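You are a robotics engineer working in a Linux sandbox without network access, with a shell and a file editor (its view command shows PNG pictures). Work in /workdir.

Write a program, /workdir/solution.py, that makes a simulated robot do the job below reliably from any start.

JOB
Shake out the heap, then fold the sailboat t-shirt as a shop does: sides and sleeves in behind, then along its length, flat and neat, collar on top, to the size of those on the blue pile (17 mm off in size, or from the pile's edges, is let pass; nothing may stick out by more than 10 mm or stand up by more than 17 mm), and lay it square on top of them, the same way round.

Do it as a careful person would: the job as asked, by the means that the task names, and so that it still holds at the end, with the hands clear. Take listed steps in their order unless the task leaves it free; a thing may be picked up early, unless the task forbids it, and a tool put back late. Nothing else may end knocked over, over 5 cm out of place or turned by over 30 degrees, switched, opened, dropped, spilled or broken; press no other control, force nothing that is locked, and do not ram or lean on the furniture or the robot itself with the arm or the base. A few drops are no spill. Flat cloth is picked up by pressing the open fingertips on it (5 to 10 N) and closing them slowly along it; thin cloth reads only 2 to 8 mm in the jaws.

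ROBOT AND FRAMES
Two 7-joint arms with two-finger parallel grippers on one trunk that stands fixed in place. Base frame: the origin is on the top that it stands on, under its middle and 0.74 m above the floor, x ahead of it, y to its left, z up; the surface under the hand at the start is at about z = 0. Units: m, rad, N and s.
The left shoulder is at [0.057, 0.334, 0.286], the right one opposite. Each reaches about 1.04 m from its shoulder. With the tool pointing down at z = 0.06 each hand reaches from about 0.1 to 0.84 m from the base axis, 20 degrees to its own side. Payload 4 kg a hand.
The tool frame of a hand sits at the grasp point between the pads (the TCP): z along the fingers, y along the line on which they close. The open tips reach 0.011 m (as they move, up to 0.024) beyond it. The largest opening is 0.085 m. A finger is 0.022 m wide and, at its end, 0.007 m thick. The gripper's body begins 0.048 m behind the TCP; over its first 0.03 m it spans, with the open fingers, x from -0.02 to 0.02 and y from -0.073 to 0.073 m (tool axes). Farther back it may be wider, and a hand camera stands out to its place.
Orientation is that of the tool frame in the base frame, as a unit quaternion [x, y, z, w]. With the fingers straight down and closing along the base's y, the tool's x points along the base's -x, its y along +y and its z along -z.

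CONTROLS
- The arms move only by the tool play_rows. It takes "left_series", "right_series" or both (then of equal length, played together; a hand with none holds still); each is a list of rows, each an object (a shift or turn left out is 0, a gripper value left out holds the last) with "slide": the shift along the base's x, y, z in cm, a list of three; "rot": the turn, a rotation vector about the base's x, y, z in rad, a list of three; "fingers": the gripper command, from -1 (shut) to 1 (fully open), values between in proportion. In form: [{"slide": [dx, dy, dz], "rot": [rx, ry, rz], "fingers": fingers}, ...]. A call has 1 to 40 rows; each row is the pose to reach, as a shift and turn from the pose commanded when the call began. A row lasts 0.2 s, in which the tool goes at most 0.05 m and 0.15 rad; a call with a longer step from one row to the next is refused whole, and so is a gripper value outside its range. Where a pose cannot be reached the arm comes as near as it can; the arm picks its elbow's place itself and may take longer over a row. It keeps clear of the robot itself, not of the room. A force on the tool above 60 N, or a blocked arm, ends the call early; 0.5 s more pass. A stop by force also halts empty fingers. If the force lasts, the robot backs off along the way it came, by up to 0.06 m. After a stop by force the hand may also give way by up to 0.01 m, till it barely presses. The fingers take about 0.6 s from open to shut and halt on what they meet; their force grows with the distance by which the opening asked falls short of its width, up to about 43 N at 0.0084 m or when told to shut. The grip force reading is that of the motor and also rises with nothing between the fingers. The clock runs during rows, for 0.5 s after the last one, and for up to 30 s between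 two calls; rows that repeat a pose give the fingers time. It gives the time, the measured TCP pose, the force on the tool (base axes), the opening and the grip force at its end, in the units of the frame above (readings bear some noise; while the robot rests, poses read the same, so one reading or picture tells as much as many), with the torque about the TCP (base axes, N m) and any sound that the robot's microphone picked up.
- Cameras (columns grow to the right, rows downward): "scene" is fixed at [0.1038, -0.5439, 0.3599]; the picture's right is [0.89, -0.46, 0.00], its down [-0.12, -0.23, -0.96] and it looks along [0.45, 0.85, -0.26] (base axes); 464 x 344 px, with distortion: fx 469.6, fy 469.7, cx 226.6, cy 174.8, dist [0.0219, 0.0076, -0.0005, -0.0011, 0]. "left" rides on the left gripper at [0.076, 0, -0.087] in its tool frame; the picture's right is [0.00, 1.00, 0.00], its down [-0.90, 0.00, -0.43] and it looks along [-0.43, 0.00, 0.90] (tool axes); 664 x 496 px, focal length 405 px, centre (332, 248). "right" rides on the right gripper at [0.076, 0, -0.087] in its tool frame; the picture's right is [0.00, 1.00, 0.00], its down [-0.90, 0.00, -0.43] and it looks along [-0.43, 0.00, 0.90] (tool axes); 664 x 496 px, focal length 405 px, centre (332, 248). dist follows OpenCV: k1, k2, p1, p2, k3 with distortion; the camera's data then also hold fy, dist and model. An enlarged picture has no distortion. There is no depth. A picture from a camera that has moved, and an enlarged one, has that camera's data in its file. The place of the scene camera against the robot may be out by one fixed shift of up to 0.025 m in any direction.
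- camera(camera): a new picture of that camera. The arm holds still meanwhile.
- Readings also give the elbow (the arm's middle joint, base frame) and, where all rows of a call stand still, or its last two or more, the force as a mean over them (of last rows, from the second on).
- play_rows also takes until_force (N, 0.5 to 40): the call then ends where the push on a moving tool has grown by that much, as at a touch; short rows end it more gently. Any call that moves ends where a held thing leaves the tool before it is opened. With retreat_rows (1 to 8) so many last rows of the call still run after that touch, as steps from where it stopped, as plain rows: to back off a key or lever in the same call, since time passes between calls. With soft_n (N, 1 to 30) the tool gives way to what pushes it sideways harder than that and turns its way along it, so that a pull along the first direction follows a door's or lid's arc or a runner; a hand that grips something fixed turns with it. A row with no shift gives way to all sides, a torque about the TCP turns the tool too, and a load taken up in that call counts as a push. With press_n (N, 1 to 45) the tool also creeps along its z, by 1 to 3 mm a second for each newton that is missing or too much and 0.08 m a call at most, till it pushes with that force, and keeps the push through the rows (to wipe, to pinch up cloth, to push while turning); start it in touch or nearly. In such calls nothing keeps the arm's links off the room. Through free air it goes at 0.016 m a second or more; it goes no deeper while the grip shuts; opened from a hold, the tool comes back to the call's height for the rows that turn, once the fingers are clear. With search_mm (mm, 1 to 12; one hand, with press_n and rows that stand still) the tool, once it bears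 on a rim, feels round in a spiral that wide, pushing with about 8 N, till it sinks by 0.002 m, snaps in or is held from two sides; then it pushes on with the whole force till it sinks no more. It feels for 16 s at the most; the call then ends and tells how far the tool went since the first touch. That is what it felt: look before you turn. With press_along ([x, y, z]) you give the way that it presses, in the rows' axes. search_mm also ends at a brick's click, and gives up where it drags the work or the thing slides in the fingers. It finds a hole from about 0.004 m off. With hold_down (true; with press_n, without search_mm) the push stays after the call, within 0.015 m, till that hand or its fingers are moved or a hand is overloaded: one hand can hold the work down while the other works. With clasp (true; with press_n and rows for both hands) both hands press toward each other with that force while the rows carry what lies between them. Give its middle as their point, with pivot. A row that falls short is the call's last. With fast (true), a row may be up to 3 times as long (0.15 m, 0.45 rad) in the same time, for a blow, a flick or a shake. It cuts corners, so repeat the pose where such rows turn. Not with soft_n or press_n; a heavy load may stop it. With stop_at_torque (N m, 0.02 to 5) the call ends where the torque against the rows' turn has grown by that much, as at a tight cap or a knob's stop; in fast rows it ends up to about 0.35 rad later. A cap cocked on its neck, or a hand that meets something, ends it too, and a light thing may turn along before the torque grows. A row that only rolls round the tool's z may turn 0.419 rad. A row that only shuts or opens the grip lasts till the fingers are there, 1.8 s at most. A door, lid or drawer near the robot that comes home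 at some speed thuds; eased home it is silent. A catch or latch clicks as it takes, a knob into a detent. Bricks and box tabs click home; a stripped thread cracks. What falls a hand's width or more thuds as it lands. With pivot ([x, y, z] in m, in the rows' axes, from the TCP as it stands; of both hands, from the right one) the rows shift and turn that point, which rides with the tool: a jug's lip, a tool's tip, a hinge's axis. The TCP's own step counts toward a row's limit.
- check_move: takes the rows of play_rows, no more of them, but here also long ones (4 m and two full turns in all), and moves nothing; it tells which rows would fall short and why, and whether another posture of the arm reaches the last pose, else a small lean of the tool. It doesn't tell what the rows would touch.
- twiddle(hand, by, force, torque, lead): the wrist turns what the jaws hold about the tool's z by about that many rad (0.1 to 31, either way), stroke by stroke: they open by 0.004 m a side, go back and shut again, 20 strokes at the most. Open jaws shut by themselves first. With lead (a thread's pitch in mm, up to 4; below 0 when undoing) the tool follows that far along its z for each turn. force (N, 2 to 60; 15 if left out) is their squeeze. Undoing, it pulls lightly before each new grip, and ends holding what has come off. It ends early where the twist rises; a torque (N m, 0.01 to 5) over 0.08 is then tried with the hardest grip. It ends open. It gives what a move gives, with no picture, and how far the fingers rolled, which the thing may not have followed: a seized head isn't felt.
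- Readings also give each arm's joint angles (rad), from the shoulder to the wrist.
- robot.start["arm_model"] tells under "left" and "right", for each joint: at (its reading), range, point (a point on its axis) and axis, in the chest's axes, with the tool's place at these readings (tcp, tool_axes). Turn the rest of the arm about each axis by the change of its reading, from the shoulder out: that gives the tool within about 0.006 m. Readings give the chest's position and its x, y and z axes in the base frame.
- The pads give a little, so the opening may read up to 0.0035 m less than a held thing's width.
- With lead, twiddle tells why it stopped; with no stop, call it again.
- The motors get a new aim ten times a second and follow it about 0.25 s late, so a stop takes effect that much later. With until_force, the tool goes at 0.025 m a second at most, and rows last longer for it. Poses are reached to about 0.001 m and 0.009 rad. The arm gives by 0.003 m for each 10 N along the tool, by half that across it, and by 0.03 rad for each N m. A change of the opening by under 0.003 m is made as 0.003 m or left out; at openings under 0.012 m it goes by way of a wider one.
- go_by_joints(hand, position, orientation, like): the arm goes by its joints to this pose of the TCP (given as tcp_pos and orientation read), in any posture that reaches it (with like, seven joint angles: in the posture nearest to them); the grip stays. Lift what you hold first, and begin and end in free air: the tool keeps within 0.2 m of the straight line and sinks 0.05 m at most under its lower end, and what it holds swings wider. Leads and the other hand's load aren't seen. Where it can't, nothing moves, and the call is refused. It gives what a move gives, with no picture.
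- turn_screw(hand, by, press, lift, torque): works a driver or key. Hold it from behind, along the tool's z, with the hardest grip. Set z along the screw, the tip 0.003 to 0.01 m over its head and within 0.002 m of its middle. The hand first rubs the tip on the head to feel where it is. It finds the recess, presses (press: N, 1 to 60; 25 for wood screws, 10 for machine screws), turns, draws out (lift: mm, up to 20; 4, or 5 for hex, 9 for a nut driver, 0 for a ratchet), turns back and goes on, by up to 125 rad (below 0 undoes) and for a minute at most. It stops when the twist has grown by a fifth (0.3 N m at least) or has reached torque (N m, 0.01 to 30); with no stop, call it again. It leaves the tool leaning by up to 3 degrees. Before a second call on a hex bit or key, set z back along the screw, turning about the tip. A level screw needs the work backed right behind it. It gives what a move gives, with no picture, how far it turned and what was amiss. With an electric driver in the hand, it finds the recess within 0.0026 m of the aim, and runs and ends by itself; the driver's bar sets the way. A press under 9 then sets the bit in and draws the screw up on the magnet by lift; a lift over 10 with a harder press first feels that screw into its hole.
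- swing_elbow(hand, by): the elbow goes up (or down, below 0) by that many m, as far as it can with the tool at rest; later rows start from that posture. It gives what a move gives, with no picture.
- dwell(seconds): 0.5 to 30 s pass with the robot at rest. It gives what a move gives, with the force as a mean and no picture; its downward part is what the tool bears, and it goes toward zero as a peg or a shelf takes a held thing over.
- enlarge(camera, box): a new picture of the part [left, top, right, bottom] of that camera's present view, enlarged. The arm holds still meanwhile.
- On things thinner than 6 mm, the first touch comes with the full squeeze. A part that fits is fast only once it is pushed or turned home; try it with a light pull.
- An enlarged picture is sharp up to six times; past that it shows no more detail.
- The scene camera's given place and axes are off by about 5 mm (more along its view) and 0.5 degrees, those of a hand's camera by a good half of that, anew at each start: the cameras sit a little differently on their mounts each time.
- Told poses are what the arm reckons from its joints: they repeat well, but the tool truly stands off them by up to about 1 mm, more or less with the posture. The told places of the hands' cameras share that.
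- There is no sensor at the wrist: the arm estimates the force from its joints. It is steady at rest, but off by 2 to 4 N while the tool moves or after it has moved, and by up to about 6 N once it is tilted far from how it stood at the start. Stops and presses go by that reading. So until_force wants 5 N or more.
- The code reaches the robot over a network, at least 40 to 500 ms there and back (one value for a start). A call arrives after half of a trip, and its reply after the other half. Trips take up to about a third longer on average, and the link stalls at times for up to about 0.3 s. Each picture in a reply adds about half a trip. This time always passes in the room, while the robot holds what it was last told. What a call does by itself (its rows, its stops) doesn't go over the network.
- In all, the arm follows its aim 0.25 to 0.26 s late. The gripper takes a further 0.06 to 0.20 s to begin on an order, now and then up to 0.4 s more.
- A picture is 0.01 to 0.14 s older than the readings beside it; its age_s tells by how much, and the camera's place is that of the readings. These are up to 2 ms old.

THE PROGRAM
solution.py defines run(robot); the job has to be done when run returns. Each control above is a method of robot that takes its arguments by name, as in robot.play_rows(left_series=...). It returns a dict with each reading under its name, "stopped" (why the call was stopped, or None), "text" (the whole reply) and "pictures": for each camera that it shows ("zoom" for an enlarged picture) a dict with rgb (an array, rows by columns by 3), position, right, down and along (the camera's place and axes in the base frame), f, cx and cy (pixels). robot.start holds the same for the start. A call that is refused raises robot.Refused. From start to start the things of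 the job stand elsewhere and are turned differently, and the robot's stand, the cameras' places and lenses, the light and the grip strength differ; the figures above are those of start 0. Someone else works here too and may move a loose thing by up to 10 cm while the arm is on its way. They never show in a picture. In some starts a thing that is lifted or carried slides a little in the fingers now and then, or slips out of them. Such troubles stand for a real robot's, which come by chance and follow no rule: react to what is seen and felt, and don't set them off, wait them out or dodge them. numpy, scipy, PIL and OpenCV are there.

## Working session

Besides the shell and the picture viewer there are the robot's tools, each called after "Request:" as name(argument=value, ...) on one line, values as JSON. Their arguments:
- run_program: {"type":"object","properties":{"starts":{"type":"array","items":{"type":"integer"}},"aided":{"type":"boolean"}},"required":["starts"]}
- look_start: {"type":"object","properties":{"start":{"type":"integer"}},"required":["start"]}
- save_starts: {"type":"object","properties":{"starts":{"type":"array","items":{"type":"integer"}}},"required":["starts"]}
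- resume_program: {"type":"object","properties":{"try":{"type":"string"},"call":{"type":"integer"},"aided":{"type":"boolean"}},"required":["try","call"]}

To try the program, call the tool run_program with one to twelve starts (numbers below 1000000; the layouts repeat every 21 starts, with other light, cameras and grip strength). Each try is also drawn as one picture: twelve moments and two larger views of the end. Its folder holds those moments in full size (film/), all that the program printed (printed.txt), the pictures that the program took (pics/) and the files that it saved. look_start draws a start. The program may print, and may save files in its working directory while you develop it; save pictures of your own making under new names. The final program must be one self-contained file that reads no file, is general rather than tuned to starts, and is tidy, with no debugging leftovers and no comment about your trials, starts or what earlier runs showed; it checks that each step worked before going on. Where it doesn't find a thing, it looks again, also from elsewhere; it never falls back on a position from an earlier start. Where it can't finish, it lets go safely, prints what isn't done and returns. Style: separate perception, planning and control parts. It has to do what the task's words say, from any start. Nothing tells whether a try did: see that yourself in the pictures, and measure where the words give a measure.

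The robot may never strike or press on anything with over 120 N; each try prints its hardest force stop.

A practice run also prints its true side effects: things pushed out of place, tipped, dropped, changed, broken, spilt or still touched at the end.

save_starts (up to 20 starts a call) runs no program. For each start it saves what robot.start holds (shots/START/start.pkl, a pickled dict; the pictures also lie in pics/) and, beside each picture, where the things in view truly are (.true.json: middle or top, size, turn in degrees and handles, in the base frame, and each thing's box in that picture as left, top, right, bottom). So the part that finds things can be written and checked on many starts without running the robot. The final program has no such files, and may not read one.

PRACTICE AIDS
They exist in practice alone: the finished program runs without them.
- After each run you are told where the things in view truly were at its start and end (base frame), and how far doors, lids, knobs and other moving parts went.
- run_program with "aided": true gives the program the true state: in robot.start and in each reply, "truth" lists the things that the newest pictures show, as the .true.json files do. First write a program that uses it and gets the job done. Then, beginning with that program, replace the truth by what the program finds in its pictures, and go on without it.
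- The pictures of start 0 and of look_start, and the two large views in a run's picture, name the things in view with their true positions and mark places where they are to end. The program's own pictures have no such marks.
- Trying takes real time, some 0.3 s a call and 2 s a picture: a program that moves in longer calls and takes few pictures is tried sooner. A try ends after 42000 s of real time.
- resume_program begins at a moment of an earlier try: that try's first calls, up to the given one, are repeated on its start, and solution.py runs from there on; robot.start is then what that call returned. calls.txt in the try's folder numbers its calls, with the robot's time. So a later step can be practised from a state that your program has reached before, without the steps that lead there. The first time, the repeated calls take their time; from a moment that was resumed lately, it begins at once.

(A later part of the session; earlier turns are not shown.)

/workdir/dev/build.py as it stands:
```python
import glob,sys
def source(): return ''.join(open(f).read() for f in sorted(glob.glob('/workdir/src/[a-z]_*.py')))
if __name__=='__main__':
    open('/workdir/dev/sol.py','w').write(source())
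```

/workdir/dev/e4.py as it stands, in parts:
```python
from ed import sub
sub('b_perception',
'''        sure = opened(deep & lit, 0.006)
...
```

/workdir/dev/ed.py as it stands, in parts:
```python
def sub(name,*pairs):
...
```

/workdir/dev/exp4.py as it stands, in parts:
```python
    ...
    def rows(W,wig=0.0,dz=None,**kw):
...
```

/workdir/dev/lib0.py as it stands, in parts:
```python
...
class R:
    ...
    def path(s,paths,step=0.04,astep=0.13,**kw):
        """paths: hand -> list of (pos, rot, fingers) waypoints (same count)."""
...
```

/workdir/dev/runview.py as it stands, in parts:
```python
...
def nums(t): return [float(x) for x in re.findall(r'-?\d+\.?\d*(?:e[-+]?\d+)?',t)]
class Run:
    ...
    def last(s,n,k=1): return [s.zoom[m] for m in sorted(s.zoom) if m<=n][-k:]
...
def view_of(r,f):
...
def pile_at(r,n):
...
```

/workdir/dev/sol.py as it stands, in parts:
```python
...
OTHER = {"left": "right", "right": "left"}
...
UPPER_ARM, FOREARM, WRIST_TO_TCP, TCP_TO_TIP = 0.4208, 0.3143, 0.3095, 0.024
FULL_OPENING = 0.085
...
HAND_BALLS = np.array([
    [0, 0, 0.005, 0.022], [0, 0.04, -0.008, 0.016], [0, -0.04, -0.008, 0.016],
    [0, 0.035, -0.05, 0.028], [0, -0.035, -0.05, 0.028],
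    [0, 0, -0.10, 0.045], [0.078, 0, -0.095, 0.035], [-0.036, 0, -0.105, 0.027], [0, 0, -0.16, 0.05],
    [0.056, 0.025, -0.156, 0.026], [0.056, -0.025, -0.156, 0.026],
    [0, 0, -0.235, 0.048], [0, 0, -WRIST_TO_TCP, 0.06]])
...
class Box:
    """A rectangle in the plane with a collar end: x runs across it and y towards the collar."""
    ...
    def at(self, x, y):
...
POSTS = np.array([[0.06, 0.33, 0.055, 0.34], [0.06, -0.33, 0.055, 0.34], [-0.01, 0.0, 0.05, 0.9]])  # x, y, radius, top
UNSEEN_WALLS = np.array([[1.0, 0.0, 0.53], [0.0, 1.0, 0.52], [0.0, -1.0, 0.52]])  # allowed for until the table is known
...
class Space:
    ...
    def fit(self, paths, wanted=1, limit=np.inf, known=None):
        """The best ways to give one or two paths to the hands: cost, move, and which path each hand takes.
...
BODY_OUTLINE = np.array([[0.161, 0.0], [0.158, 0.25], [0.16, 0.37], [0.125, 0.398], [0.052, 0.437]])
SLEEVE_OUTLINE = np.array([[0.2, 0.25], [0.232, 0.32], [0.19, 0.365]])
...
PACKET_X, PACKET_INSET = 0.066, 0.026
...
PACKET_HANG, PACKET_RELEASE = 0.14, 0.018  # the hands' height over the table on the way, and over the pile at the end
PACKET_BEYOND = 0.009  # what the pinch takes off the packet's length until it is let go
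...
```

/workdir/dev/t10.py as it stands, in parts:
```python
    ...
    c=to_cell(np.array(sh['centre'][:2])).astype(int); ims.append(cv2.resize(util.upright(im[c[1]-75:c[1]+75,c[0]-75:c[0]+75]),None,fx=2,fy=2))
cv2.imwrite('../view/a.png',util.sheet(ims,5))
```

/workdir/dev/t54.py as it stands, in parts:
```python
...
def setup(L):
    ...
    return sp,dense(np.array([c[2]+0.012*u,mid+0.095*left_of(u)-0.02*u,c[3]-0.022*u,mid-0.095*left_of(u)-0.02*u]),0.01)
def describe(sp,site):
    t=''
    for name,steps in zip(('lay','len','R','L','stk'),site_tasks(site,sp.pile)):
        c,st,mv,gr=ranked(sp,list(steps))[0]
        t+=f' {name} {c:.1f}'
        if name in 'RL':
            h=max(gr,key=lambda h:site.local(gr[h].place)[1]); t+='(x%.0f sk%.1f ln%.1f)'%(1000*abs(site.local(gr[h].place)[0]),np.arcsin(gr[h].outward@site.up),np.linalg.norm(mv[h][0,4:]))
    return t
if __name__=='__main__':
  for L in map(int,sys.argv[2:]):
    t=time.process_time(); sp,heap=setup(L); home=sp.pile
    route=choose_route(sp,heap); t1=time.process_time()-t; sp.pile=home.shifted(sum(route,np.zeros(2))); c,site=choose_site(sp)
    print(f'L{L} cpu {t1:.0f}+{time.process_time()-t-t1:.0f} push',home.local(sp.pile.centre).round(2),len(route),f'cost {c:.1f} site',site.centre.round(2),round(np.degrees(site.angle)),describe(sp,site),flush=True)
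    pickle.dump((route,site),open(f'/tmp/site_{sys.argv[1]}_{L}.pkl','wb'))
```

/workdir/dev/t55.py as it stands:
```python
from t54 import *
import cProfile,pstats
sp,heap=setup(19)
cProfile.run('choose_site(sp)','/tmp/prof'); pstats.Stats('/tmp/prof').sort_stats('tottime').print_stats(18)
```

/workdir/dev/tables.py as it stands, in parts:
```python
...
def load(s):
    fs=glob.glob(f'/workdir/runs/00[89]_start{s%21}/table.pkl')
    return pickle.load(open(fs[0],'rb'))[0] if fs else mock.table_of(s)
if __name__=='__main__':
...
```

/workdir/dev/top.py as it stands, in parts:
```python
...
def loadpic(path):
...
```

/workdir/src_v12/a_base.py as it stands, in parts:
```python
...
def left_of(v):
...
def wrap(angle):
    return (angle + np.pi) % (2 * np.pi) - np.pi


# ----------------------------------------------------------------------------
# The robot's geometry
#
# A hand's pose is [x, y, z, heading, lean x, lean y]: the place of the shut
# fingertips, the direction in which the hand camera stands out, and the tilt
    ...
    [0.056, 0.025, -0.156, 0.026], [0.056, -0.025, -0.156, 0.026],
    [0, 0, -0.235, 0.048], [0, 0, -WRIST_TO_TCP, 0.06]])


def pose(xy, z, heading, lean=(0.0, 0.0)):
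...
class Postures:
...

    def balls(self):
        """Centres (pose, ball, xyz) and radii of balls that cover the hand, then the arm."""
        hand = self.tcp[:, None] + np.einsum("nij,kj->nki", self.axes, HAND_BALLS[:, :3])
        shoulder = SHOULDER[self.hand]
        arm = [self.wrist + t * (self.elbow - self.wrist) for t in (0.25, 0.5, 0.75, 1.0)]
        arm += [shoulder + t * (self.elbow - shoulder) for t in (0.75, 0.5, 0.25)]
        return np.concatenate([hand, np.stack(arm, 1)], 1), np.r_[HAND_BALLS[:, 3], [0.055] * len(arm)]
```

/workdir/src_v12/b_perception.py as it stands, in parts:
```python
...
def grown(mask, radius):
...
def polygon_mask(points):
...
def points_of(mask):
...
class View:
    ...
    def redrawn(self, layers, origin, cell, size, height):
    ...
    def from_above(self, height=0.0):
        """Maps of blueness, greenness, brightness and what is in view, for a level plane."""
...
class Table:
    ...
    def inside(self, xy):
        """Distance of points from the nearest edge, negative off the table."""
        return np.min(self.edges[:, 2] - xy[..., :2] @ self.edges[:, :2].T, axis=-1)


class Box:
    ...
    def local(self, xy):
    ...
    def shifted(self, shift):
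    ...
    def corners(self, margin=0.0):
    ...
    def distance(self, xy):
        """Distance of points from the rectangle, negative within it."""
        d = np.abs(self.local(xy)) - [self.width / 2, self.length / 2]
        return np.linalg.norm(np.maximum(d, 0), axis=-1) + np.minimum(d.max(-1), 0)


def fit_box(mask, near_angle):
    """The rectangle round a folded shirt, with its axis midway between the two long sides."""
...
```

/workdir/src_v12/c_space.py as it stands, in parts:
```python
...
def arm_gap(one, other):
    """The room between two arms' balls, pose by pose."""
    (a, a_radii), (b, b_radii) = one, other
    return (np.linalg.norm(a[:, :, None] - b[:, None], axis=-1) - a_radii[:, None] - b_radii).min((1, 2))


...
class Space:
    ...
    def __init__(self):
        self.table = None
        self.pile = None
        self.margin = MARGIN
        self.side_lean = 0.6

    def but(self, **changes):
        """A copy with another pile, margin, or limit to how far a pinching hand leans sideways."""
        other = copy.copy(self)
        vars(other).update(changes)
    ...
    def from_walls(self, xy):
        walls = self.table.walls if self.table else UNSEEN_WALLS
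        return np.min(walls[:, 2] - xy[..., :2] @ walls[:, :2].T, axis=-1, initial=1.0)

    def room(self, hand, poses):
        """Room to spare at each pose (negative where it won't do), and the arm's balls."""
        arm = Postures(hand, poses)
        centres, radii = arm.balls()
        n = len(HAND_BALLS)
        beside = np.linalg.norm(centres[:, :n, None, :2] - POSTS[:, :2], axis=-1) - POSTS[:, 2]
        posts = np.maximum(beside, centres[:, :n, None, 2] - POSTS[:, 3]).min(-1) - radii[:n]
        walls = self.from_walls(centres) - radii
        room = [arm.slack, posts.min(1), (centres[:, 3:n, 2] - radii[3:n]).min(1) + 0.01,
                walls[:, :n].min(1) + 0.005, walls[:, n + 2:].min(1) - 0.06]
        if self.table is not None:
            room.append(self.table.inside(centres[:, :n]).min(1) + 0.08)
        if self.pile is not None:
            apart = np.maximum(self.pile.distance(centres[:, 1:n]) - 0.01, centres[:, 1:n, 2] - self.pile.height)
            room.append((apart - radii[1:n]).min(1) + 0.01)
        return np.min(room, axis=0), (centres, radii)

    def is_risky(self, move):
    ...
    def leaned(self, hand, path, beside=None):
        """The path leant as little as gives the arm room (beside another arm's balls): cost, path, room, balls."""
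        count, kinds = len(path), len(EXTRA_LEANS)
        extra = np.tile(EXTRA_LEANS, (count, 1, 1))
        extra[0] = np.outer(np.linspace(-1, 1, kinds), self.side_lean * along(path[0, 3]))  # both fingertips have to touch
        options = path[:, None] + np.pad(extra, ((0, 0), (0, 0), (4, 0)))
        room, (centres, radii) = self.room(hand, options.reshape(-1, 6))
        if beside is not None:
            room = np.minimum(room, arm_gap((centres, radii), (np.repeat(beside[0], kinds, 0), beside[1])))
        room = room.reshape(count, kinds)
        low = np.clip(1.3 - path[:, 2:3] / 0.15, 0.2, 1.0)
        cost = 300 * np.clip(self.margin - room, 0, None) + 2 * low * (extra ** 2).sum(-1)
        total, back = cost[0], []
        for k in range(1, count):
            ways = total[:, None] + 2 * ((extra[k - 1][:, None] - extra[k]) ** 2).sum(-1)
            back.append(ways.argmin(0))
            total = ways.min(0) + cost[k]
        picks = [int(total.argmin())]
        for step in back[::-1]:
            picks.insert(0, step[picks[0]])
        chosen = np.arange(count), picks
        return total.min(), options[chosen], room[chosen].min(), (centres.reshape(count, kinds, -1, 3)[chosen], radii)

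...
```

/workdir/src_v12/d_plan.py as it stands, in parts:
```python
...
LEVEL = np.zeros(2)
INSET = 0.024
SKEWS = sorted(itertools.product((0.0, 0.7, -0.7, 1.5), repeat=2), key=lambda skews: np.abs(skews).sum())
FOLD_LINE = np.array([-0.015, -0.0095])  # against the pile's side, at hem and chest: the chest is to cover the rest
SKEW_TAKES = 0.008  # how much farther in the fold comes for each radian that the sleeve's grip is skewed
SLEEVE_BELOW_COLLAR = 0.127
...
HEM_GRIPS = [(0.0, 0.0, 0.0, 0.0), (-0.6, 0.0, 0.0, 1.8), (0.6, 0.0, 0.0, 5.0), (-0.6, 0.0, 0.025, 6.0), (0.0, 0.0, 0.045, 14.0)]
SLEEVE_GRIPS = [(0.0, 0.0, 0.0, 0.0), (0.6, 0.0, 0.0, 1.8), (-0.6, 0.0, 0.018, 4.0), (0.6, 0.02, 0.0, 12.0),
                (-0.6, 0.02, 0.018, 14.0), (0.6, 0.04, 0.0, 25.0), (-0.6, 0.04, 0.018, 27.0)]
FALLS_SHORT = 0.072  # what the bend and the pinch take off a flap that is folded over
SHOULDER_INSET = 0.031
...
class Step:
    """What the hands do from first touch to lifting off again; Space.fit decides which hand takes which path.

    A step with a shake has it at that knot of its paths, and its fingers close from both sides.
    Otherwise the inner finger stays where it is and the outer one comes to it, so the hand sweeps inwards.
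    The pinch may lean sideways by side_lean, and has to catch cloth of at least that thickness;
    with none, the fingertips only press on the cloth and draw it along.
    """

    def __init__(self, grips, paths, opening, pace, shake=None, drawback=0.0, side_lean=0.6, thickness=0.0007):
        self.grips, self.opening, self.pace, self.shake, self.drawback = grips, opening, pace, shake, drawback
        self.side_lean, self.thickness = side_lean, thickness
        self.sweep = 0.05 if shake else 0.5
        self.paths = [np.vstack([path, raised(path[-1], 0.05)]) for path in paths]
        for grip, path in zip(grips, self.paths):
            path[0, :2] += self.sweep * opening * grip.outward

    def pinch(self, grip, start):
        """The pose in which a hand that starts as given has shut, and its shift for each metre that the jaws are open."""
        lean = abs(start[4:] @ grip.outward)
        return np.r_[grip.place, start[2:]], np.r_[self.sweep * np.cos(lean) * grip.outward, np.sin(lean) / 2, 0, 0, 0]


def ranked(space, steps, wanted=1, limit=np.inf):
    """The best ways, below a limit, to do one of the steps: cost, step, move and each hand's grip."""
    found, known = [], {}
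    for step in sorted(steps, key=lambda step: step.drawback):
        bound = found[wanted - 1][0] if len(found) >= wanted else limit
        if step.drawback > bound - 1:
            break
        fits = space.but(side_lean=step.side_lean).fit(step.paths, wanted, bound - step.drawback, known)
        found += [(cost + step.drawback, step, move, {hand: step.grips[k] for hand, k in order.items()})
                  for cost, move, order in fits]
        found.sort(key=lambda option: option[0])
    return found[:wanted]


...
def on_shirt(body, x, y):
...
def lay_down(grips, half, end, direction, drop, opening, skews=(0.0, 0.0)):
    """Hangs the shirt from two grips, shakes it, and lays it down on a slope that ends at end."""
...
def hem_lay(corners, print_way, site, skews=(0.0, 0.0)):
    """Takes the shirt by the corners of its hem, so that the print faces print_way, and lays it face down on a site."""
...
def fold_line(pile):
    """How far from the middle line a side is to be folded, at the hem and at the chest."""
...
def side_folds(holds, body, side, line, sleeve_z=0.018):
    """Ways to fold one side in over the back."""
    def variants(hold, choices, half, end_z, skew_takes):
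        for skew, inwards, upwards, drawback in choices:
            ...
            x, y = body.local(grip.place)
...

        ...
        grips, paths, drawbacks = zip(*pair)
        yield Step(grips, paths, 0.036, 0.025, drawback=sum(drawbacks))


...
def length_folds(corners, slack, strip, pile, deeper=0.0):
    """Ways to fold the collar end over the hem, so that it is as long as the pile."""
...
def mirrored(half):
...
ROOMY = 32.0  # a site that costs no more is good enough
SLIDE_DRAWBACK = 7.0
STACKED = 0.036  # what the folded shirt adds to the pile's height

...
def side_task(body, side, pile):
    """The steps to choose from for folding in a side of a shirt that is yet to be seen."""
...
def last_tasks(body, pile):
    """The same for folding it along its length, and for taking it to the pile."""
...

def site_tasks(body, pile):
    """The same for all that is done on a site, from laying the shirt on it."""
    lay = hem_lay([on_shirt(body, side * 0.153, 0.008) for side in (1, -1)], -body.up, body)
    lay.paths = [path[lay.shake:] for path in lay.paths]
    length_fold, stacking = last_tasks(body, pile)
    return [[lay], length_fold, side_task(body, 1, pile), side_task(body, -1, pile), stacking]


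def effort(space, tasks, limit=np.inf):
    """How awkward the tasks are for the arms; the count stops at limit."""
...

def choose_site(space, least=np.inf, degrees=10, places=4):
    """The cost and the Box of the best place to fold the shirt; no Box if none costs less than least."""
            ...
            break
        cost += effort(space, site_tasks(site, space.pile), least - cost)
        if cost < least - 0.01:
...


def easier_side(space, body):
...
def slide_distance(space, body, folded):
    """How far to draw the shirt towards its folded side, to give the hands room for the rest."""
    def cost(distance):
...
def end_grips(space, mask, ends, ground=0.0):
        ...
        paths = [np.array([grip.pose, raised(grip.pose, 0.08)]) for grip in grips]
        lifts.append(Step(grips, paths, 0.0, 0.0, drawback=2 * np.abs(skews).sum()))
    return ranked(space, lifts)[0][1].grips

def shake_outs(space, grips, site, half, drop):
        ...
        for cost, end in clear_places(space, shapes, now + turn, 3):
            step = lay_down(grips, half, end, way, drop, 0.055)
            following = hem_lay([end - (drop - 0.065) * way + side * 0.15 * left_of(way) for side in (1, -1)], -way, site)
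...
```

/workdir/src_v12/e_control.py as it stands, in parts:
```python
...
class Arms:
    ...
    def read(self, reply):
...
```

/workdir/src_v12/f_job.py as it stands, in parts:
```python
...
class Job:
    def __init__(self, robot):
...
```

```bash
cd /workdir/dev; cat ed.py; cat > e5.py <<'E'
from ed import sub
sub('a_base',
'''    def balls(self):
        """Centres (pose, ball, xyz) and radii of balls that cover the hand, then the arm."""
        hand = self.tcp[:, None] + np.einsum("nij,kj->nki", self.axes, HAND_BALLS[:, :3])
''','''    def balls(self, opening=FULL_OPENING):
        """Centres (pose, ball, xyz) and radii of balls that cover the hand, then the arm."""
        places = HAND_BALLS[:, :3].copy()
        places[FINGER_BALLS, 1] *= np.interp(opening, (0.0, FULL_OPENING), (0.18, 1.0))
        hand = self.tcp[:, None] + places @ self.axes.transpose(0, 2, 1)
''',
'''    [0, 0, -0.235, 0.048], [0, 0, -WRIST_TO_TCP, 0.06]])
''','''    [0, 0, -0.235, 0.048], [0, 0, -WRIST_TO_TCP, 0.06]])
FINGER_BALLS = [1, 2]
''',
'''    return (angle + np.pi) % (2 * np.pi) - np.pi
''','''    return (angle + np.pi) % (2 * np.pi) - np.pi


def within(lines, xy):
    """How far points lie on the inner side of the nearest of some lines (normal, distance from the origin); 1 at most."""
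    return (lines[:, 2:] - lines[:, :2] @ xy[..., :2].reshape(-1, 2).T).min(0, initial=1.0).reshape(xy.shape[:-1])
''')
sub('b_perception',
'''        return np.min(self.edges[:, 2] - xy[..., :2] @ self.edges[:, :2].T, axis=-1)''','''        return within(self.edges, xy)''',
'''        d = np.abs(self.local(xy)) - [self.width / 2, self.length / 2]
        return np.linalg.norm(np.maximum(d, 0), axis=-1) + np.minimum(d.max(-1), 0)
''','''        x, y = np.moveaxis(np.abs(self.local(xy)) - [self.width / 2, self.length / 2], -1, 0)
        return np.hypot(np.maximum(x, 0), np.maximum(y, 0)) + np.minimum(np.maximum(x, y), 0)
''')
sub('c_space',
'''    return (np.linalg.norm(a[:, :, None] - b[:, None], axis=-1) - a_radii[:, None] - b_radii).min((1, 2))
''','''    gaps = -2 * a @ b.transpose(0, 2, 1)
    gaps += np.einsum("nkx,nkx->nk", a, a)[:, :, None]
    gaps += np.einsum("nkx,nkx->nk", b, b)[:, None] + 1e-12
    return (np.sqrt(gaps) - np.add.outer(a_radii, b_radii)).reshape(len(gaps), -1).min(1)
''',
'''        self.side_lean = 0.6

    def but(self, **changes):
        """A copy with another pile, margin, or limit to how far a pinching hand leans sideways."""
''','''        self.opening, self.side_lean, self.lean_cost = FULL_OPENING, 0.6, 0.0

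    def but(self, **changes):
        """A copy with another pile, margin, opening of the jaws, or limit to and cost of a pinch's sideways lean."""
''',
'''        walls = self.table.walls if self.table else UNSEEN_WALLS
        return np.min(walls[:, 2] - xy[..., :2] @ walls[:, :2].T, axis=-1, initial=1.0)
''','''        return within(self.table.walls if self.table else UNSEEN_WALLS, xy)
''',
'''        centres, radii = arm.balls()
        n = len(HAND_BALLS)
        beside = np.linalg.norm(centres[:, :n, None, :2] - POSTS[:, :2], axis=-1) - POSTS[:, 2]
        posts = np.maximum(beside, centres[:, :n, None, 2] - POSTS[:, 3]).min(-1) - radii[:n]
        walls = self.from_walls(centres) - radii
        room = [arm.slack, posts.min(1), (centres[:, 3:n, 2] - radii[3:n]).min(1) + 0.01,
                walls[:, :n].min(1) + 0.005, walls[:, n + 2:].min(1) - 0.06]
        if self.table is not None:
            room.append(self.table.inside(centres[:, :n]).min(1) + 0.08)
        if self.pile is not None:
            apart = np.maximum(self.pile.distance(centres[:, 1:n]) - 0.01, centres[:, 1:n, 2] - self.pile.height)
            room.append((apart - radii[1:n]).min(1) + 0.01)
        return np.min(room, axis=0), (centres, radii)
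''','''        centres, radii = arm.balls(self.opening)
        n = len(HAND_BALLS)
        places, sizes = centres.transpose(1, 0, 2).copy(), radii[:, None]
        x, y, z = np.moveaxis(places[:n], -1, 0)
        walls = self.from_walls(places) - sizes
        room = [arm.slack[None], z[3:] - sizes[3:n] + 0.01, walls[:n] + 0.005, walls[n + 2:] - 0.06]
        room += [np.maximum(np.sqrt((x - px) ** 2 + (y - py) ** 2) - radius, z - top) - sizes[:n] for px, py, radius, top in POSTS]
        if self.table is not None:
            room.append(self.table.inside(places[:n]) + 0.08)
        if self.pile is not None:
            room.append(np.maximum(self.pile.distance(places[1:n]), z[1:] - self.pile.height + 0.01) - sizes[1:n])
        return np.vstack(room).min(0), (centres, radii)
''',
'''        total, back = cost[0], []
''','''        total, back = cost[0] + self.lean_cost * (extra[0] ** 2).sum(-1), []
''')
sub('d_plan',
'''SKEW_TAKES = 0.008 ''','''SKEW_TAKES = 0.013 ''',
'''SLEEVE_GRIPS = [(0.0, 0.0, 0.0, 0.0), (0.6, 0.0, 0.0, 1.8), (-0.6, 0.0, 0.018, 4.0), (0.6, 0.02, 0.0, 12.0),
                (-0.6, 0.02, 0.018, 14.0), (0.6, 0.04, 0.0, 25.0), (-0.6, 0.04, 0.018, 27.0)]
''','''SLEEVE_GRIPS = [(0.0, 0.0, 0.0, 0.0), (0.3, 0.0, 0.0, 1.5), (-0.3, 0.0, 0.009, 3.0), (0.6, 0.0, 0.0, 4.0),
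                (-0.6, 0.0, 0.018, 7.0), (0.0, 0.02, 0.0, 10.0), (0.6, 0.02, 0.0, 15.0), (-0.6, 0.02, 0.018, 19.0),
                (0.6, 0.04, 0.0, 28.0), (-0.6, 0.04, 0.018, 32.0)]
''',
'''    The pinch may lean sideways by side_lean, and has to catch cloth of at least that thickness;
''','''    The pinch may lean sideways by side_lean, at a cost, and has to catch cloth of at least that thickness;
''',
'''    def __init__(self, grips, paths, opening, pace, shake=None, drawback=0.0, side_lean=0.6, thickness=0.0007):
''','''    def __init__(self, grips, paths, opening, pace, shake=None, drawback=0.0, side_lean=0.6, lean_cost=0.0, thickness=0.0007):
''',
'''        self.side_lean, self.thickness = side_lean, thickness
''','''        self.side_lean, self.lean_cost, self.thickness = side_lean, lean_cost, thickness
''',
'''        fits = space.but(side_lean=step.side_lean).fit(step.paths, wanted, bound - step.drawback, known)
''','''        manner = space.but(opening=step.opening, side_lean=step.side_lean, lean_cost=step.lean_cost)
        fits = manner.fit(step.paths, wanted, bound - step.drawback, known)
''',
'''        yield Step(grips, paths, 0.036, 0.025, drawback=sum(drawbacks))''','''        yield Step(grips, paths, 0.036, 0.025, drawback=sum(drawbacks), lean_cost=12.0)''',
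'''        lifts.append(Step(grips, paths, 0.0, 0.0, drawback=2 * np.abs(skews).sum()))''','''        lifts.append(Step(grips, paths, SHAKE_OPENING, 0.0, 1, 2 * np.abs(skews).sum()))''',
'''            step = lay_down(grips, half, end, way, drop, 0.055)''','''            step = lay_down(grips, half, end, way, drop, SHAKE_OPENING)''',
'''INSET = 0.024
''','''INSET, SHAKE_OPENING = 0.024, 0.055
''')
E
python e5.py && python build.py && ./py t55.py 2>&1 | tail -22 | cut -c1-130 | head -14
```

```text
def sub(name,*pairs):
    p=f'/workdir/src/{name}.py'; s=open(p).read()
    for a,b in zip(pairs[::2],pairs[1::2]):
        assert s.count(a)==1,(name,s.count(a),a[:80]); s=s.replace(a,b)
    open(p,'w').write(s)

   ncalls  tottime  percall  cumtime  percall filename:lineno(function)
   188303    4.929    0.000    4.929    0.000 {method 'reduce' of 'numpy.ufunc' objects}
     5626    4.281    0.001   35.672    0.006 /workdir/dev/sol.py:718(leaned)
     3999    3.982    0.001    5.176    0.001 /workdir/dev/sol.py:649(arm_gap)
     9334    3.901    0.000   10.844    0.001 /workdir/dev/sol.py:116(__init__)
     7324    3.250    0.000    4.618    0.001 /workdir/dev/sol.py:149(balls)
     7324    2.976    0.000   23.913    0.003 /workdir/dev/sol.py:691(room)
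     7432    1.964    0.000    3.786    0.001 /workdir/dev/sol.py:344(distance)
     9334    1.958    0.000    2.682    0.000 /workdir/dev/sol.py:95(tool_frames)
    14864    1.880    0.000    2.460    0.000 /workdir/dev/sol.py:62(within)
     8170    1.103    0.000    1.478    0.000 /workdir/dev/sol.py:333(local)
```

```bash
cd /workdir/dev; python - <<'E'
from ed import sub
sub('d_plan','SHAKE_OPENING, 0.0, 1, 2 * np.abs(skews).sum())','SHAKE_OPENING, 0.0, shake=1, drawback=2 * np.abs(skews).sum())')
E
python build.py; ls ../runs/026_start*/table.pkl | wc -l; cat > tables2.py <<'E'
E
python - <<'E'
s=open('tables.py').read()
s=s.replace("    fs=glob.glob(f'/workdir/runs/00[89]_start{s%21}/table.pkl')\n","    fs=[f for f in sorted(glob.glob('/workdir/runs/02*_start*/table.pkl'))[::-1] if int(f.split('start')[-1].split('/')[0])%21==s%21]\n")
open('tables.py','w').write(s)
E
rm tables2.py; (./py t54.py a 19 16 1 0 10 14 17 > /tmp/a1.txt 2>&1 &); (./py t54.py a 20 5 6 2 4 9 15 > /tmp/a2.txt 2>&1 &); sleep 570; cat /tmp/a1.txt /tmp/a2.txt
```

```text
12
L19 cpu 37+36 push [0. 0.] 0 cost 66.7 site [ 0.42 -0.04] 40  lay 4.7 len 5.6 R 4.2(x190 sk-0.3 ln0.2) L 3.4(x190 sk0.0 ln0.3) stk 18.1
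L16 cpu 228+42 push [-0.1  0. ] 1 cost 92.3 site [0.3  0.05] 240  lay 23.3 len 11.9 R 1.8(x190 sk0.0 ln0.1) L 0.5(x190 sk-0.0 ln0.0) stk 14.1
L1 cpu 17+11 push [0. 0.] 0 cost 88.6 site [ 0.32 -0.12] 90  lay 15.7 len 3.2 R 26.7(x170 sk0.6 ln0.4) L 10.2(x190 sk0.0 ln0.0) stk 2.2
L0 cpu 48+23 push [-0.15 -0.05] 2 cost 24.3 site [ 0.36 -0.1 ] 100  lay 4.7 len 2.4 R 1.2(x190 sk-0.0 ln0.0) L 7.4(x190 sk0.0 ln0.0) stk 3.1
L20 cpu 305+31 push [ 0.2 -0. ] 1 cost 81.8 site [ 0.42 -0.15] 40  lay 1.2 len 4.0 R 25.5(x170 sk-0.6 ln0.4) L 4.9(x190 sk0.3 ln0.1) stk 20.3
L5 cpu 152+17 push [ 0.1  -0.05] 2 cost 82.3 site [ 0.43 -0.16] 40  lay 1.2 len 3.7 R 31.4(x170 sk-0.6 ln0.5) L 10.1(x190 sk0.0 ln0.3) stk 5.4
```

```bash
cd /workdir/dev; cat > v22.py <<'E'
from t54 import *
import glob,cv2,re
ims=[]
def draw(L):
    sp,heap=setup(L); S=430; im=np.full((int(1.0*S),int(1.3*S),3),255,'u1')
    P=lambda p:np.round(np.c_[(0.65-np.atleast_2d(p)[:,1])*S,(0.92-np.atleast_2d(p)[:,0])*S]).astype('i4')
    line=lambda p,c,w=1,cl=True:cv2.polylines(im,[P(np.array(p))],cl,c,w,cv2.LINE_AA)
    line(sp.table.corners,(0,140,200),2)
    for w in sp.table.walls: line([w[:2]*w[2]+left_of(w[:2]),w[:2]*w[2]-left_of(w[:2])],(0,0,0),3,False)
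    for p in POSTS: cv2.circle(im,tuple(P(p[:2])[0].tolist()),int(p[2]*S),(90,90,90),-1)
    def pile(b,c): line(b.corners(),c,2); line([b.at(-0.04,0.115),b.at(0,0.08),b.at(0.04,0.115)],c,2,False)
    pile(sp.pile,(200,150,100)); line(heap,(180,180,180))
    sh=np.vstack([BODY_OUTLINE[:2],SLEEVE_OUTLINE,BODY_OUTLINE[3:]])
    try:
        route,site=pickle.load(open(f'/tmp/site_{sys.argv[1]}_{L}.pkl','rb')); pile(sp.pile.shifted(sum(route,np.zeros(2))),(0,0,255)); line(on_shirt(site,*mirrored(sh).T),(0,0,255))
    except Exception: pass
    f=[f for f in sorted(glob.glob('/workdir/runs/02[56]_start*/log.txt')) if int(f.split('start')[-1].split('/')[0])%21==L][-1]
    from runview import Run,pile_at
    r=Run(f.split('/')[-2]); line(on_shirt(r.site,*mirrored(sh).T),(0,160,0)); pile(pile_at(r,r.g('SITE')[0][1]),(0,160,0))
    cv2.putText(im,f'L{L}',(5,20),0,0.7,(0,0,0),2); return im
ims=[draw(int(L)) for L in sys.argv[2:]]; ims+=[ims[0]*0]*(-len(ims)%3)
cv2.imwrite('../view/a.png',np.vstack([np.hstack(ims[i:i+3]) for i in range(0,len(ims),3)]))
E
sleep 100; ./py v22.py a 19 16 1 20 5 6; cat /tmp/a1.txt /tmp/a2.txt | tail -n +5
```

```text
L10 cpu 151+47 push [-0.05 -0.  ] 1 cost 97.4 site [0.3  0.04] 240  lay 22.9 len 6.6 R 2.1(x190 sk0.0 ln0.2) L 0.5(x190 sk-0.0 ln0.0) stk 13.9
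L20 cpu 305+31 push [ 0.2 -0. ] 1 cost 81.8 site [ 0.42 -0.15] 40  lay 1.2 len 4.0 R 25.5(x170 sk-0.6 ln0.4) L 4.9(x190 sk0.3 ln0.1) stk 20.3
L5 cpu 152+17 push [ 0.1  -0.05] 2 cost 82.3 site [ 0.43 -0.16] 40  lay 1.2 len 3.7 R 31.4(x170 sk-0.6 ln0.5) L 10.1(x190 sk0.0 ln0.3) stk 5.4
L6 cpu 23+22 push [0. 0.] 0 cost 86.0 site [ 0.32 -0.11] 100  lay 11.7 len 2.4 R 19.2(x190 sk0.6 ln0.3) L 9.4(x190 sk0.0 ln0.0) stk 12.5
```

View /workdir/view/a.png

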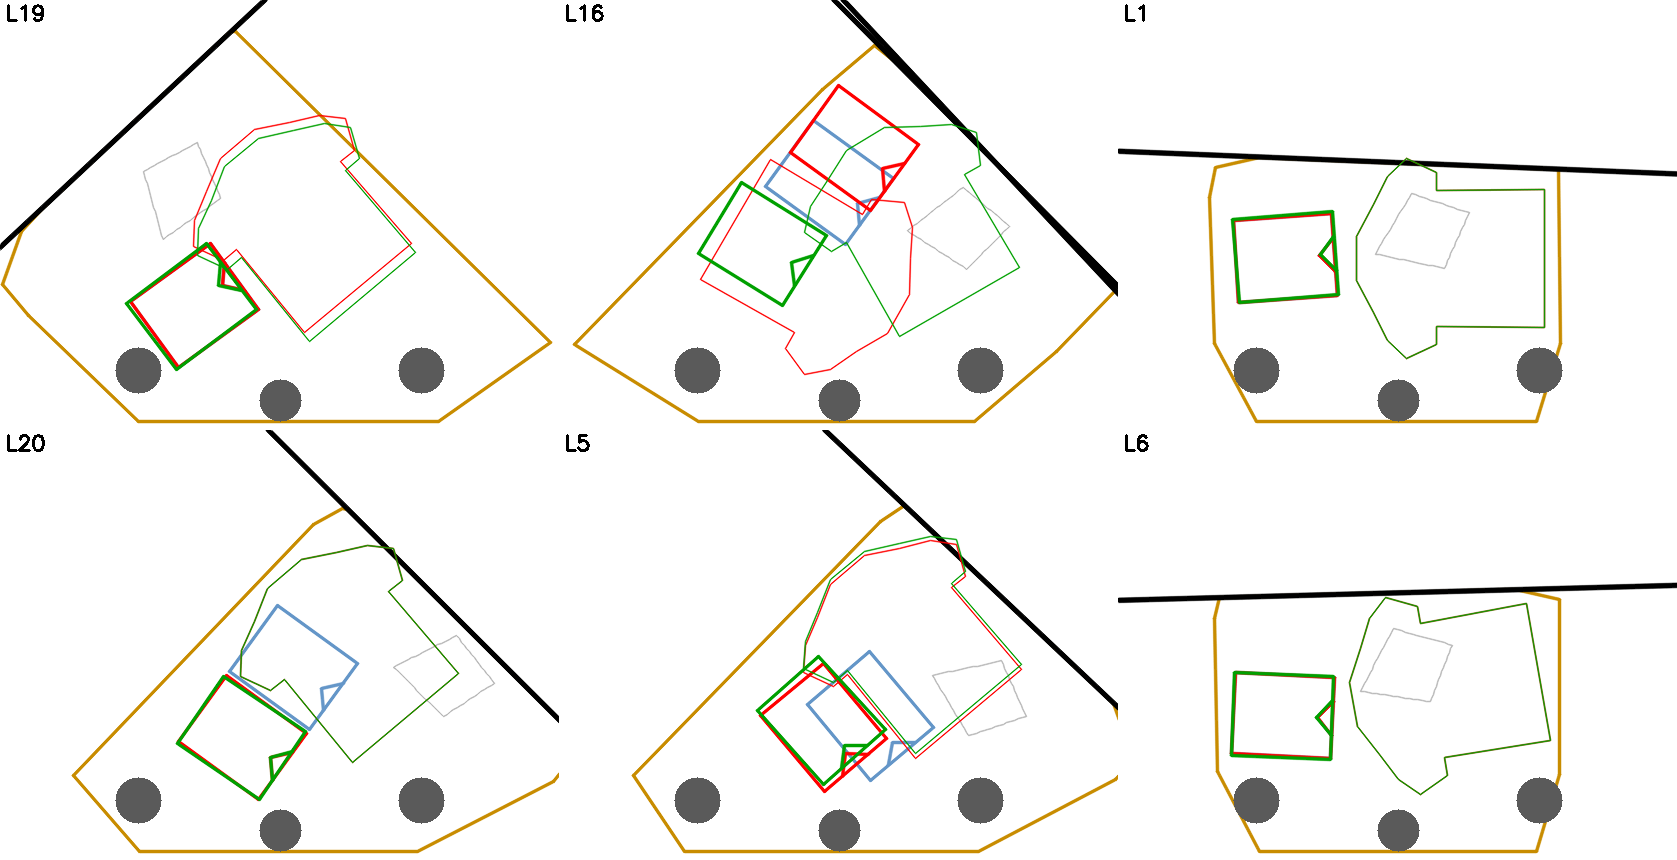

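```bash
cd /workdir/dev; pkill -f t54.py; cat /tmp/a1.txt /tmp/a2.txt | grep -vE '^L(19|16|1|20|5|6) '; grep -hE -A0 '^(SLIDE 0\.[01][0-9]|SLIDE 0.1|SLID -?1 \[ ?-?0\.[01][1-9]|SLID -?1 \[ ?-?0\.1)' ../runs/02[2-6]_start*/log.txt | cut -c1-36 | paste - - | head -30; cat > e6.py <<'E'
from ed import sub
sub('d_plan',
'''def site_tasks(body, pile):
    """The same for all that is done on a site, from laying the shirt on it."""
    lay = hem_lay([on_shirt(body, side * 0.153, 0.008) for side in (1, -1)], -body.up, body)
    lay.paths = [path[lay.shake:] for path in lay.paths]
    length_fold, stacking = last_tasks(body, pile)
    return [[lay], length_fold, side_task(body, 1, pile), side_task(body, -1, pile), stacking]


''','',
'''def choose_site(space,''','''def site_effort(space, body, limit):
    """The same for all that is done on a site; the harder side counts less, as the shirt can be drawn away from it."""
    lay = hem_lay([on_shirt(body, side * 0.153, 0.008) for side in (1, -1)], -body.up, body)
    lay.paths = [path[lay.shake:] for path in lay.paths]
    total = effort(space, [[lay], *last_tasks(body, space.pile)], limit)
    sides = [effort(space, [side_task(body, side, space.pile)], (limit - total) / HARDER_SIDE) for side in (1, -1)]
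    return total + min(sides) + HARDER_SIDE * max(sides) if total < limit else total


def choose_site(space,''',
'''        cost += effort(space, site_tasks(site, space.pile), least - cost)''','''        cost += site_effort(space, site, least - cost)''',
'''SLIDE_DRAWBACK = 7.0
''','''SLIDE_DRAWBACK, HARDER_SIDE = 7.0, 0.5
''')
E
python e6.py; python build.py; python - <<'E'
s=open('t54.py').read()
a=s.index('def describe'); b=s.index("if __name__")
s=s[:a]+'''def describe(sp,site):
    t=''
    lay=hem_lay([on_shirt(site,side*0.153,0.008) for side in(1,-1)],-site.up,site); lay.paths=[p[lay.shake:] for p in lay.paths]
    t+=' lay %.1f'%ranked(sp,[lay])[0][0]
    def fold(body,side,x):
        c,st,mv,gr=ranked(sp,list(side_folds(on_shirt(body,side*np.array([0.137,x]),np.array([0.013,0.315])),body,side,fold_line(sp.pile))))[0]
        h=max(gr,key=lambda h:body.local(gr[h].place)[1]); o=OTHER[h]
        return ' %+d:%.1f(in%.0f sk%.1f ln%.1f|%.1f %.1f)'%(side,c,1000*(x-abs(body.local(gr[h].place)[0])),np.arcsin(gr[h].outward@body.up),np.linalg.norm(mv[h][0,4:]),np.arcsin(gr[o].outward@body.up),np.linalg.norm(mv[o][0,4:]))
    side=easier_side(sp,site); t+=fold(site,side,0.18); d=slide_distance(sp,site,side); there=site.shifted(side*d*site.right); t+=f' slide {d}'+fold(there,-side,0.18)
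    t+=' len %.1f stk %.1f'%tuple(ranked(sp,list(s))[0][0] for s in last_tasks(there,sp.pile))
    return t
'''+s[b:]
open('t54.py','w').write(s)
E
cat > t56.py <<'E'
from t54 import *
import glob
from runview import Run,pile_at
for L in map(int,sys.argv[1:]):
    sp,heap=setup(L); f=[f for f in sorted(glob.glob('/workdir/runs/02[56]_start*/log.txt')) if int(f.split('start')[-1].split('/')[0])%21==L][-1]
    r=Run(f.split('/')[-2]); p=pile_at(r,r.g('SITE')[0][1]); sp.pile=Box(p.centre,p.angle,0.19,0.23,0.038)
    print(f'L{L} old site',describe(sp,r.site),flush=True)
E
(./py t54.py b 16 10 > /tmp/b1.txt 2>&1 &); ./py t56.py 16 10 19 20 5 6 1 14 17 0 2; sleep 200; cat /tmp/b1.txt
```

```text
L0 cpu 48+23 push [-0.15 -0.05] 2 cost 24.3 site [ 0.36 -0.1 ] 100  lay 4.7 len 2.4 R 1.2(x190 sk-0.0 ln0.0) L 7.4(x190 sk0.0 ln0.0) stk 3.1
L10 cpu 151+47 push [-0.05 -0.  ] 1 cost 97.4 site [0.3  0.04] 240  lay 22.9 len 6.6 R 2.1(x190 sk0.0 ln0.2) L 0.5(x190 sk-0.0 ln0.0) stk 13.9
SLID -1 [-0.055 -0.002] -0.012 [0.09	--
SLIDE 0.07	--
SLID -1 [-0.053 -0.002] -0.021 [0.08	--
SLIDE 0.04	--
SLID -1 [-0.025 -0.005] -0.011 [0.07	--
SLID -1 [-0.059 -0.001] 0.023 [0.084	--
SLIDE 0.07	--
SLID 1 [0.053 0.001] 0.005 [0.089 0.	--
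SLID 1 [ 0.033 -0.001] 0.001 [0.086 	--
SLIDE 0.07	--
SLID -1 [-0.056 -0.002] -0.002 [0.08	--
SLIDE 0.07	--
SLID 1 [ 0.058 -0.001] -0.043 [0.088	--
SLIDE 0.04	--
SLID -1 [-0.027 -0.004] 0.0 [0.089 0	--
SLIDE 0.07	--
SLID 1 [ 0.054 -0.002] -0.007 [0.09 	--
SLIDE 0.04	--
SLID -1 [-0.025 -0.   ] -0.001 [0.08	--
SLIDE 0.1	--
SLID -1 [-0.085 -0.002] -0.01 [0.087	--
SLIDE 0.07	--
SLID -1 [-0.053 -0.001] -0.013 [0.08	--
SLIDE 0.07	--
SLID 1 [ 0.057 -0.003] 0.009 [0.089 	--
SLIDE 0.07	--
SLID -1 [-0.057  0.   ] 0.005 [0.085	--
SLIDE 0.04	--
SLID 1 [ 0.024 -0.002] 0.006 [0.082 	--
SLIDE 0.07	--
L16 old site  lay 1.8 -1:17.8(in20 sk0.6 ln0.2|0.0 0.2) slide 0.07 +1:6.7(in-0 sk-0.3 ln0.3|-0.0 0.2) len 6.6 stk 2.7
L10 old site  lay 1.9 -1:1.8(in0 sk-0.0 ln0.0|-0.0 0.0) slide 0.0 +1:9.1(in-0 sk-0.3 ln0.4|0.0 0.2) len 8.4 stk 3.3
L19 old site  lay 2.6 +1:1.4(in0 sk-0.0 ln0.1|-0.0 0.0) slide 0.07 -1:0.8(in0 sk0.0 ln0.0|0.0 0.1) len 2.6 stk 24.4
L20 old site  lay 1.2 -1:2.0(in0 sk0.0 ln0.0|0.0 0.2) slide 0.07 +1:5.4(in0 sk-0.3 ln0.2|-0.0 0.1) len 6.7 stk 17.6
L5 old site  lay 1.3 -1:18.2(in20 sk0.6 ln0.2|0.0 0.2) slide 0.04 +1:10.4(in0 sk0.6 ln0.6|-0.0 0.0) len 4.6 stk 4.5
L6 old site  lay 11.7 -1:9.4(in0 sk0.0 ln0.0|0.6 0.5) slide 0.04 +1:1.7(in0 sk-0.0 ln0.0|-0.0 0.0) len 3.2 stk 12.8
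L1 old site  lay 15.7 -1:10.2(in0 sk0.0 ln0.0|0.6 0.6) slide 0.04 +1:4.4(in0 sk0.0 ln0.0|0.0 0.0) len 6.8 stk 2.2
L14 old site  lay 14.8 +1:1.4(in-0 sk0.0 ln0.0|0.0 0.0) slide 0.0 -1:8.9(in0 sk0.0 ln0.0|0.6 0.5) len 4.8 stk 4.2
L17 old site  lay 1.5 +1:1.2(in0 sk-0.0 ln0.0|-0.0 0.1) slide 0.0 -1:10.9(in0 sk-0.6 ln0.5|0.0 0.1) len 3.3 stk 2.5
L0 old site  lay 2.1 +1:2.1(in-0 sk0.0 ln0.0|0.0 0.0) slide 0.0 -1:5.2(in0 sk0.0 ln0.0|0.0 0.6) len 2.3 stk 3.5
L2 old site  lay 3.3 +1:0.6(in0 sk-0.0 ln0.0|-0.0 0.0) slide 0.0 -1:2.9(in0 sk0.0 ln0.0|0.0 0.4) len 1.8 stk 7.1
```

```bash
cd /workdir/dev; cat > e7.py <<'E'
from ed import sub
sub('d_plan',
'SLIDE_DRAWBACK, HARDER_SIDE = 7.0, 0.5','SLIDE_DRAWBACK, HARDER_SIDE = 4.0, 0.5',
'''        shift = np.r_[side * distance * body.right, 0, 0, 0, 0]''','''        shift = np.r_[side * (distance + SLIDE_SLACK) * body.right, 0, 0, 0, 0]''',
'''FALLS_SHORT = 0.072 ''','''SLIDE_SLACK = 0.014  # how far the fingertips go before the shirt follows them over the table
FALLS_SHORT = 0.072 ''',
'''    crumpled = min(pile.length - packet.length, 0.02) / 2  # about so much of a difference in length goes as the packet hangs
    ends = pile.at(x, (y + y.mean() - crumpled) / 2 - PACKET_BEYOND)
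''','''    ends = pile.at(x, (y - y.mean() - pile.length) / 2 + inset - PACKET_BEYOND)
''',
'def stackings(holds, packet, pile):\n    """Ways to lift the packet by its fold and draw it onto the pile, on an arc over the pile\'s collar end."""\n',
'def stackings(holds, inset, packet, pile):\n    """Ways to lift the packet by holds inset from its fold and draw it onto the pile, on an arc over the collar end."""\n',
'def fold_holds(cloth, packet, deeper):','def fold_holds(cloth, packet, inset):',
'-packet.up, PACKET_INSET + deeper) for side','-packet.up, inset) for side',
'''    return [length_folds([on_shirt(body, side * 0.085, 0.417) for side in (1, -1)], 0.0, body, pile),
            stackings([packet.at(side * PACKET_X, PACKET_INSET - pile.length / 2) for side in (1, -1)], packet, pile)]
''','''    holds = [packet.at(side * PACKET_X, PACKET_INSET - pile.length / 2) for side in (1, -1)]
    return [length_folds([on_shirt(body, side * 0.085, 0.417) for side in (1, -1)], 0.0, body, pile),
            stackings(holds, PACKET_INSET, packet, pile)]
''',
'PACKET_HANG, PACKET_RELEASE = 0.14, 0.018','PACKET_HANG, PACKET_RELEASE = 0.14, 0.021',
'PACKET_BEYOND = 0.009','PACKET_BEYOND = 0.008')
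sub('f_job',
'''            box = fit_box(self.cloth.mask, packet.angle)
            return stackings(fold_holds(self.cloth, box, deeper), box, pile)
''','''            box, inset = fit_box(self.cloth.mask, packet.angle), PACKET_INSET + deeper
            return stackings(fold_holds(self.cloth, box, inset), inset, box, pile)
''')
E
python e7.py; python build.py; cat /tmp/b1.txt; grep -vE '^#' ../runs/026_start517/log.txt | sed -n '/^PACKET/,/^STACK/p' | cut -c1-100; grep -vE '^#' ../runs/025_start508/log.txt | sed -n '/^PACKET/,/^STACK/p' | cut -c1-100; cat > t57.py <<'E'
import sys
from runview import *
def fine(v,f,s):
    p=loadpic(f); g=np.log(cv2.GaussianBlur(p['rgb'].astype('f4'),(0,0),0.8)+1).sum(2)/3; return g-cv2.GaussianBlur(g,(0,0),s)
def table_level(views,pile,W):
    zs=np.arange(-0.015,0.0151,0.001)
    wood=polygon_mask(pile.corners(0.12))
    for v in views:
        blue,green,br,seen=v.from_above(0.0); wood&=seen&(np.abs(blue)<0.2)&(np.abs(br)<0.5)
    P=points_of(~grown(~wood,0.016))
    if len(P)<100: return np.nan,0
    origin,cell=P.min(0)-0.01,0.001; cols,rows=np.round((P-origin)/cell).astype(int).T; size=(int(cols.max())+10,int(rows.max())+10)
    sc=[]
    for z in zs:
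        a,b=(v.redrawn(w,origin,cell,size,z)[rows,cols] for v,w in zip(views,W)); sc.append((a*b).sum()/np.sqrt((a*a).sum()*(b*b).sum()))
    sc=np.array(sc); return zs[sc.argmax()],sc.max()
out=[]
for d in sorted(sum((glob.glob(f'/workdir/runs/{b}_start*') for b in sys.argv[1:]),[])):
    try: r=Run(os.path.basename(d))
    except Exception: continue
    for e in r.g('PILE')[:1]+r.g('PILE')[-1:]:
        p=nums(e[2]); pile=Box(p[1:3],*p[3:7]); fs=r.last(e[1],2); vs=[view_of(r,f) for f in fs]
        out.append([pile.height,*table_level(vs,pile,[v.weave for v in vs]),*table_level(vs,pile,[cv2.GaussianBlur(v.weave,(0,0),2) for v in vs])])
o=np.array(out); np.save('/tmp/lev.npy',o)
print(len(o),o[:,0].mean(),o[:,0].std())
for k in(1,3): h=1000*(o[:,0]-o[:,k]); print(np.nanmean(h),np.nanstd(h),np.sort(h).round()[[0,1,2,3,4,-5,-4,-3,-2,-1]],np.sort(o[:,k+1])[:8].round(2))
E
./py t57.py 022 023 024 025 026; cat /tmp/b1.txt
```

```text
L16 cpu 297+48 push [ 0.2  -0.05] 2 cost 72.7 site [ 0.41 -0.17] 30  lay 1.8 -1:18.7(in20 sk0.6 ln0.3|0.0 0.2) slide 0.07 +1:6.7(in0 sk-0.3 ln0.3|-0.0 0.2) len 6.6 stk 2.9
PACKET [-0.008 -0.172] -0.09435596061132934 0.18371491305304216 0.232994952751826
PLAN 171 0 {'left': (array([ 0.417, -0.181,  0.004, -0.213,  0.063,  0.293]), array([ 0.326,  0.357,
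JAWS 1.5/34 6.7/27
HELD 1.5/34 6.7/27
DID False 178 21:26:10
SEEN 183 True 0.0306 True
PLAN 186 0 {'left': (array([ 0.407, -0.221,  0.004, -0.041,  0.078,  0.297]), array([0.33 , 0.342, 0
JAWS 4.8/21 6.3/23
HELD 4.1/34 5.9/21
DID True 195 21:39:14
STACK 203 [ 0.007 -0.018  0.012 -0.021] 0.07 0.01 ['it is not square on the pile']
PACKET [-0.007 -0.166] 0.07603196832231163 0.19242834072509463 0.20087802848916786
PLAN 174 0 {'left': (array([ 0.398, -0.202,  0.004,  0.042,  0.062,  0.303]), array([0.306, 0.313, 0
JAWS 6.8/16 6.5/19
HELD 5.2/30 4.4/30
DID True 183 19:22:46
STACK 192 [ 0.005  0.006  0.015 -0.023] 0.068 0.011 ['it is not square on the pile']
120 0.038725 0.0039496044105707595
38.14166666666666 1.679761061050714 [33. 34. 35. 35. 35. 41. 41. 41. 42. 46.] [0.22 0.24 0.26 0.26 0.26 0.26 0.28 0.28]
38.26666666666666 1.447603383373897 [35. 35. 36. 36. 36. 41. 41. 41. 43. 45.] [0.56 0.59 0.59 0.61 0.63 0.63 0.64 0.66]
L16 cpu 297+48 push [ 0.2  -0.05] 2 cost 72.7 site [ 0.41 -0.17] 30  lay 1.8 -1:18.7(in20 sk0.6 ln0.3|0.0 0.2) slide 0.07 +1:6.7(in0 sk-0.3 ln0.3|-0.0 0.2) len 6.6 stk 2.9
```

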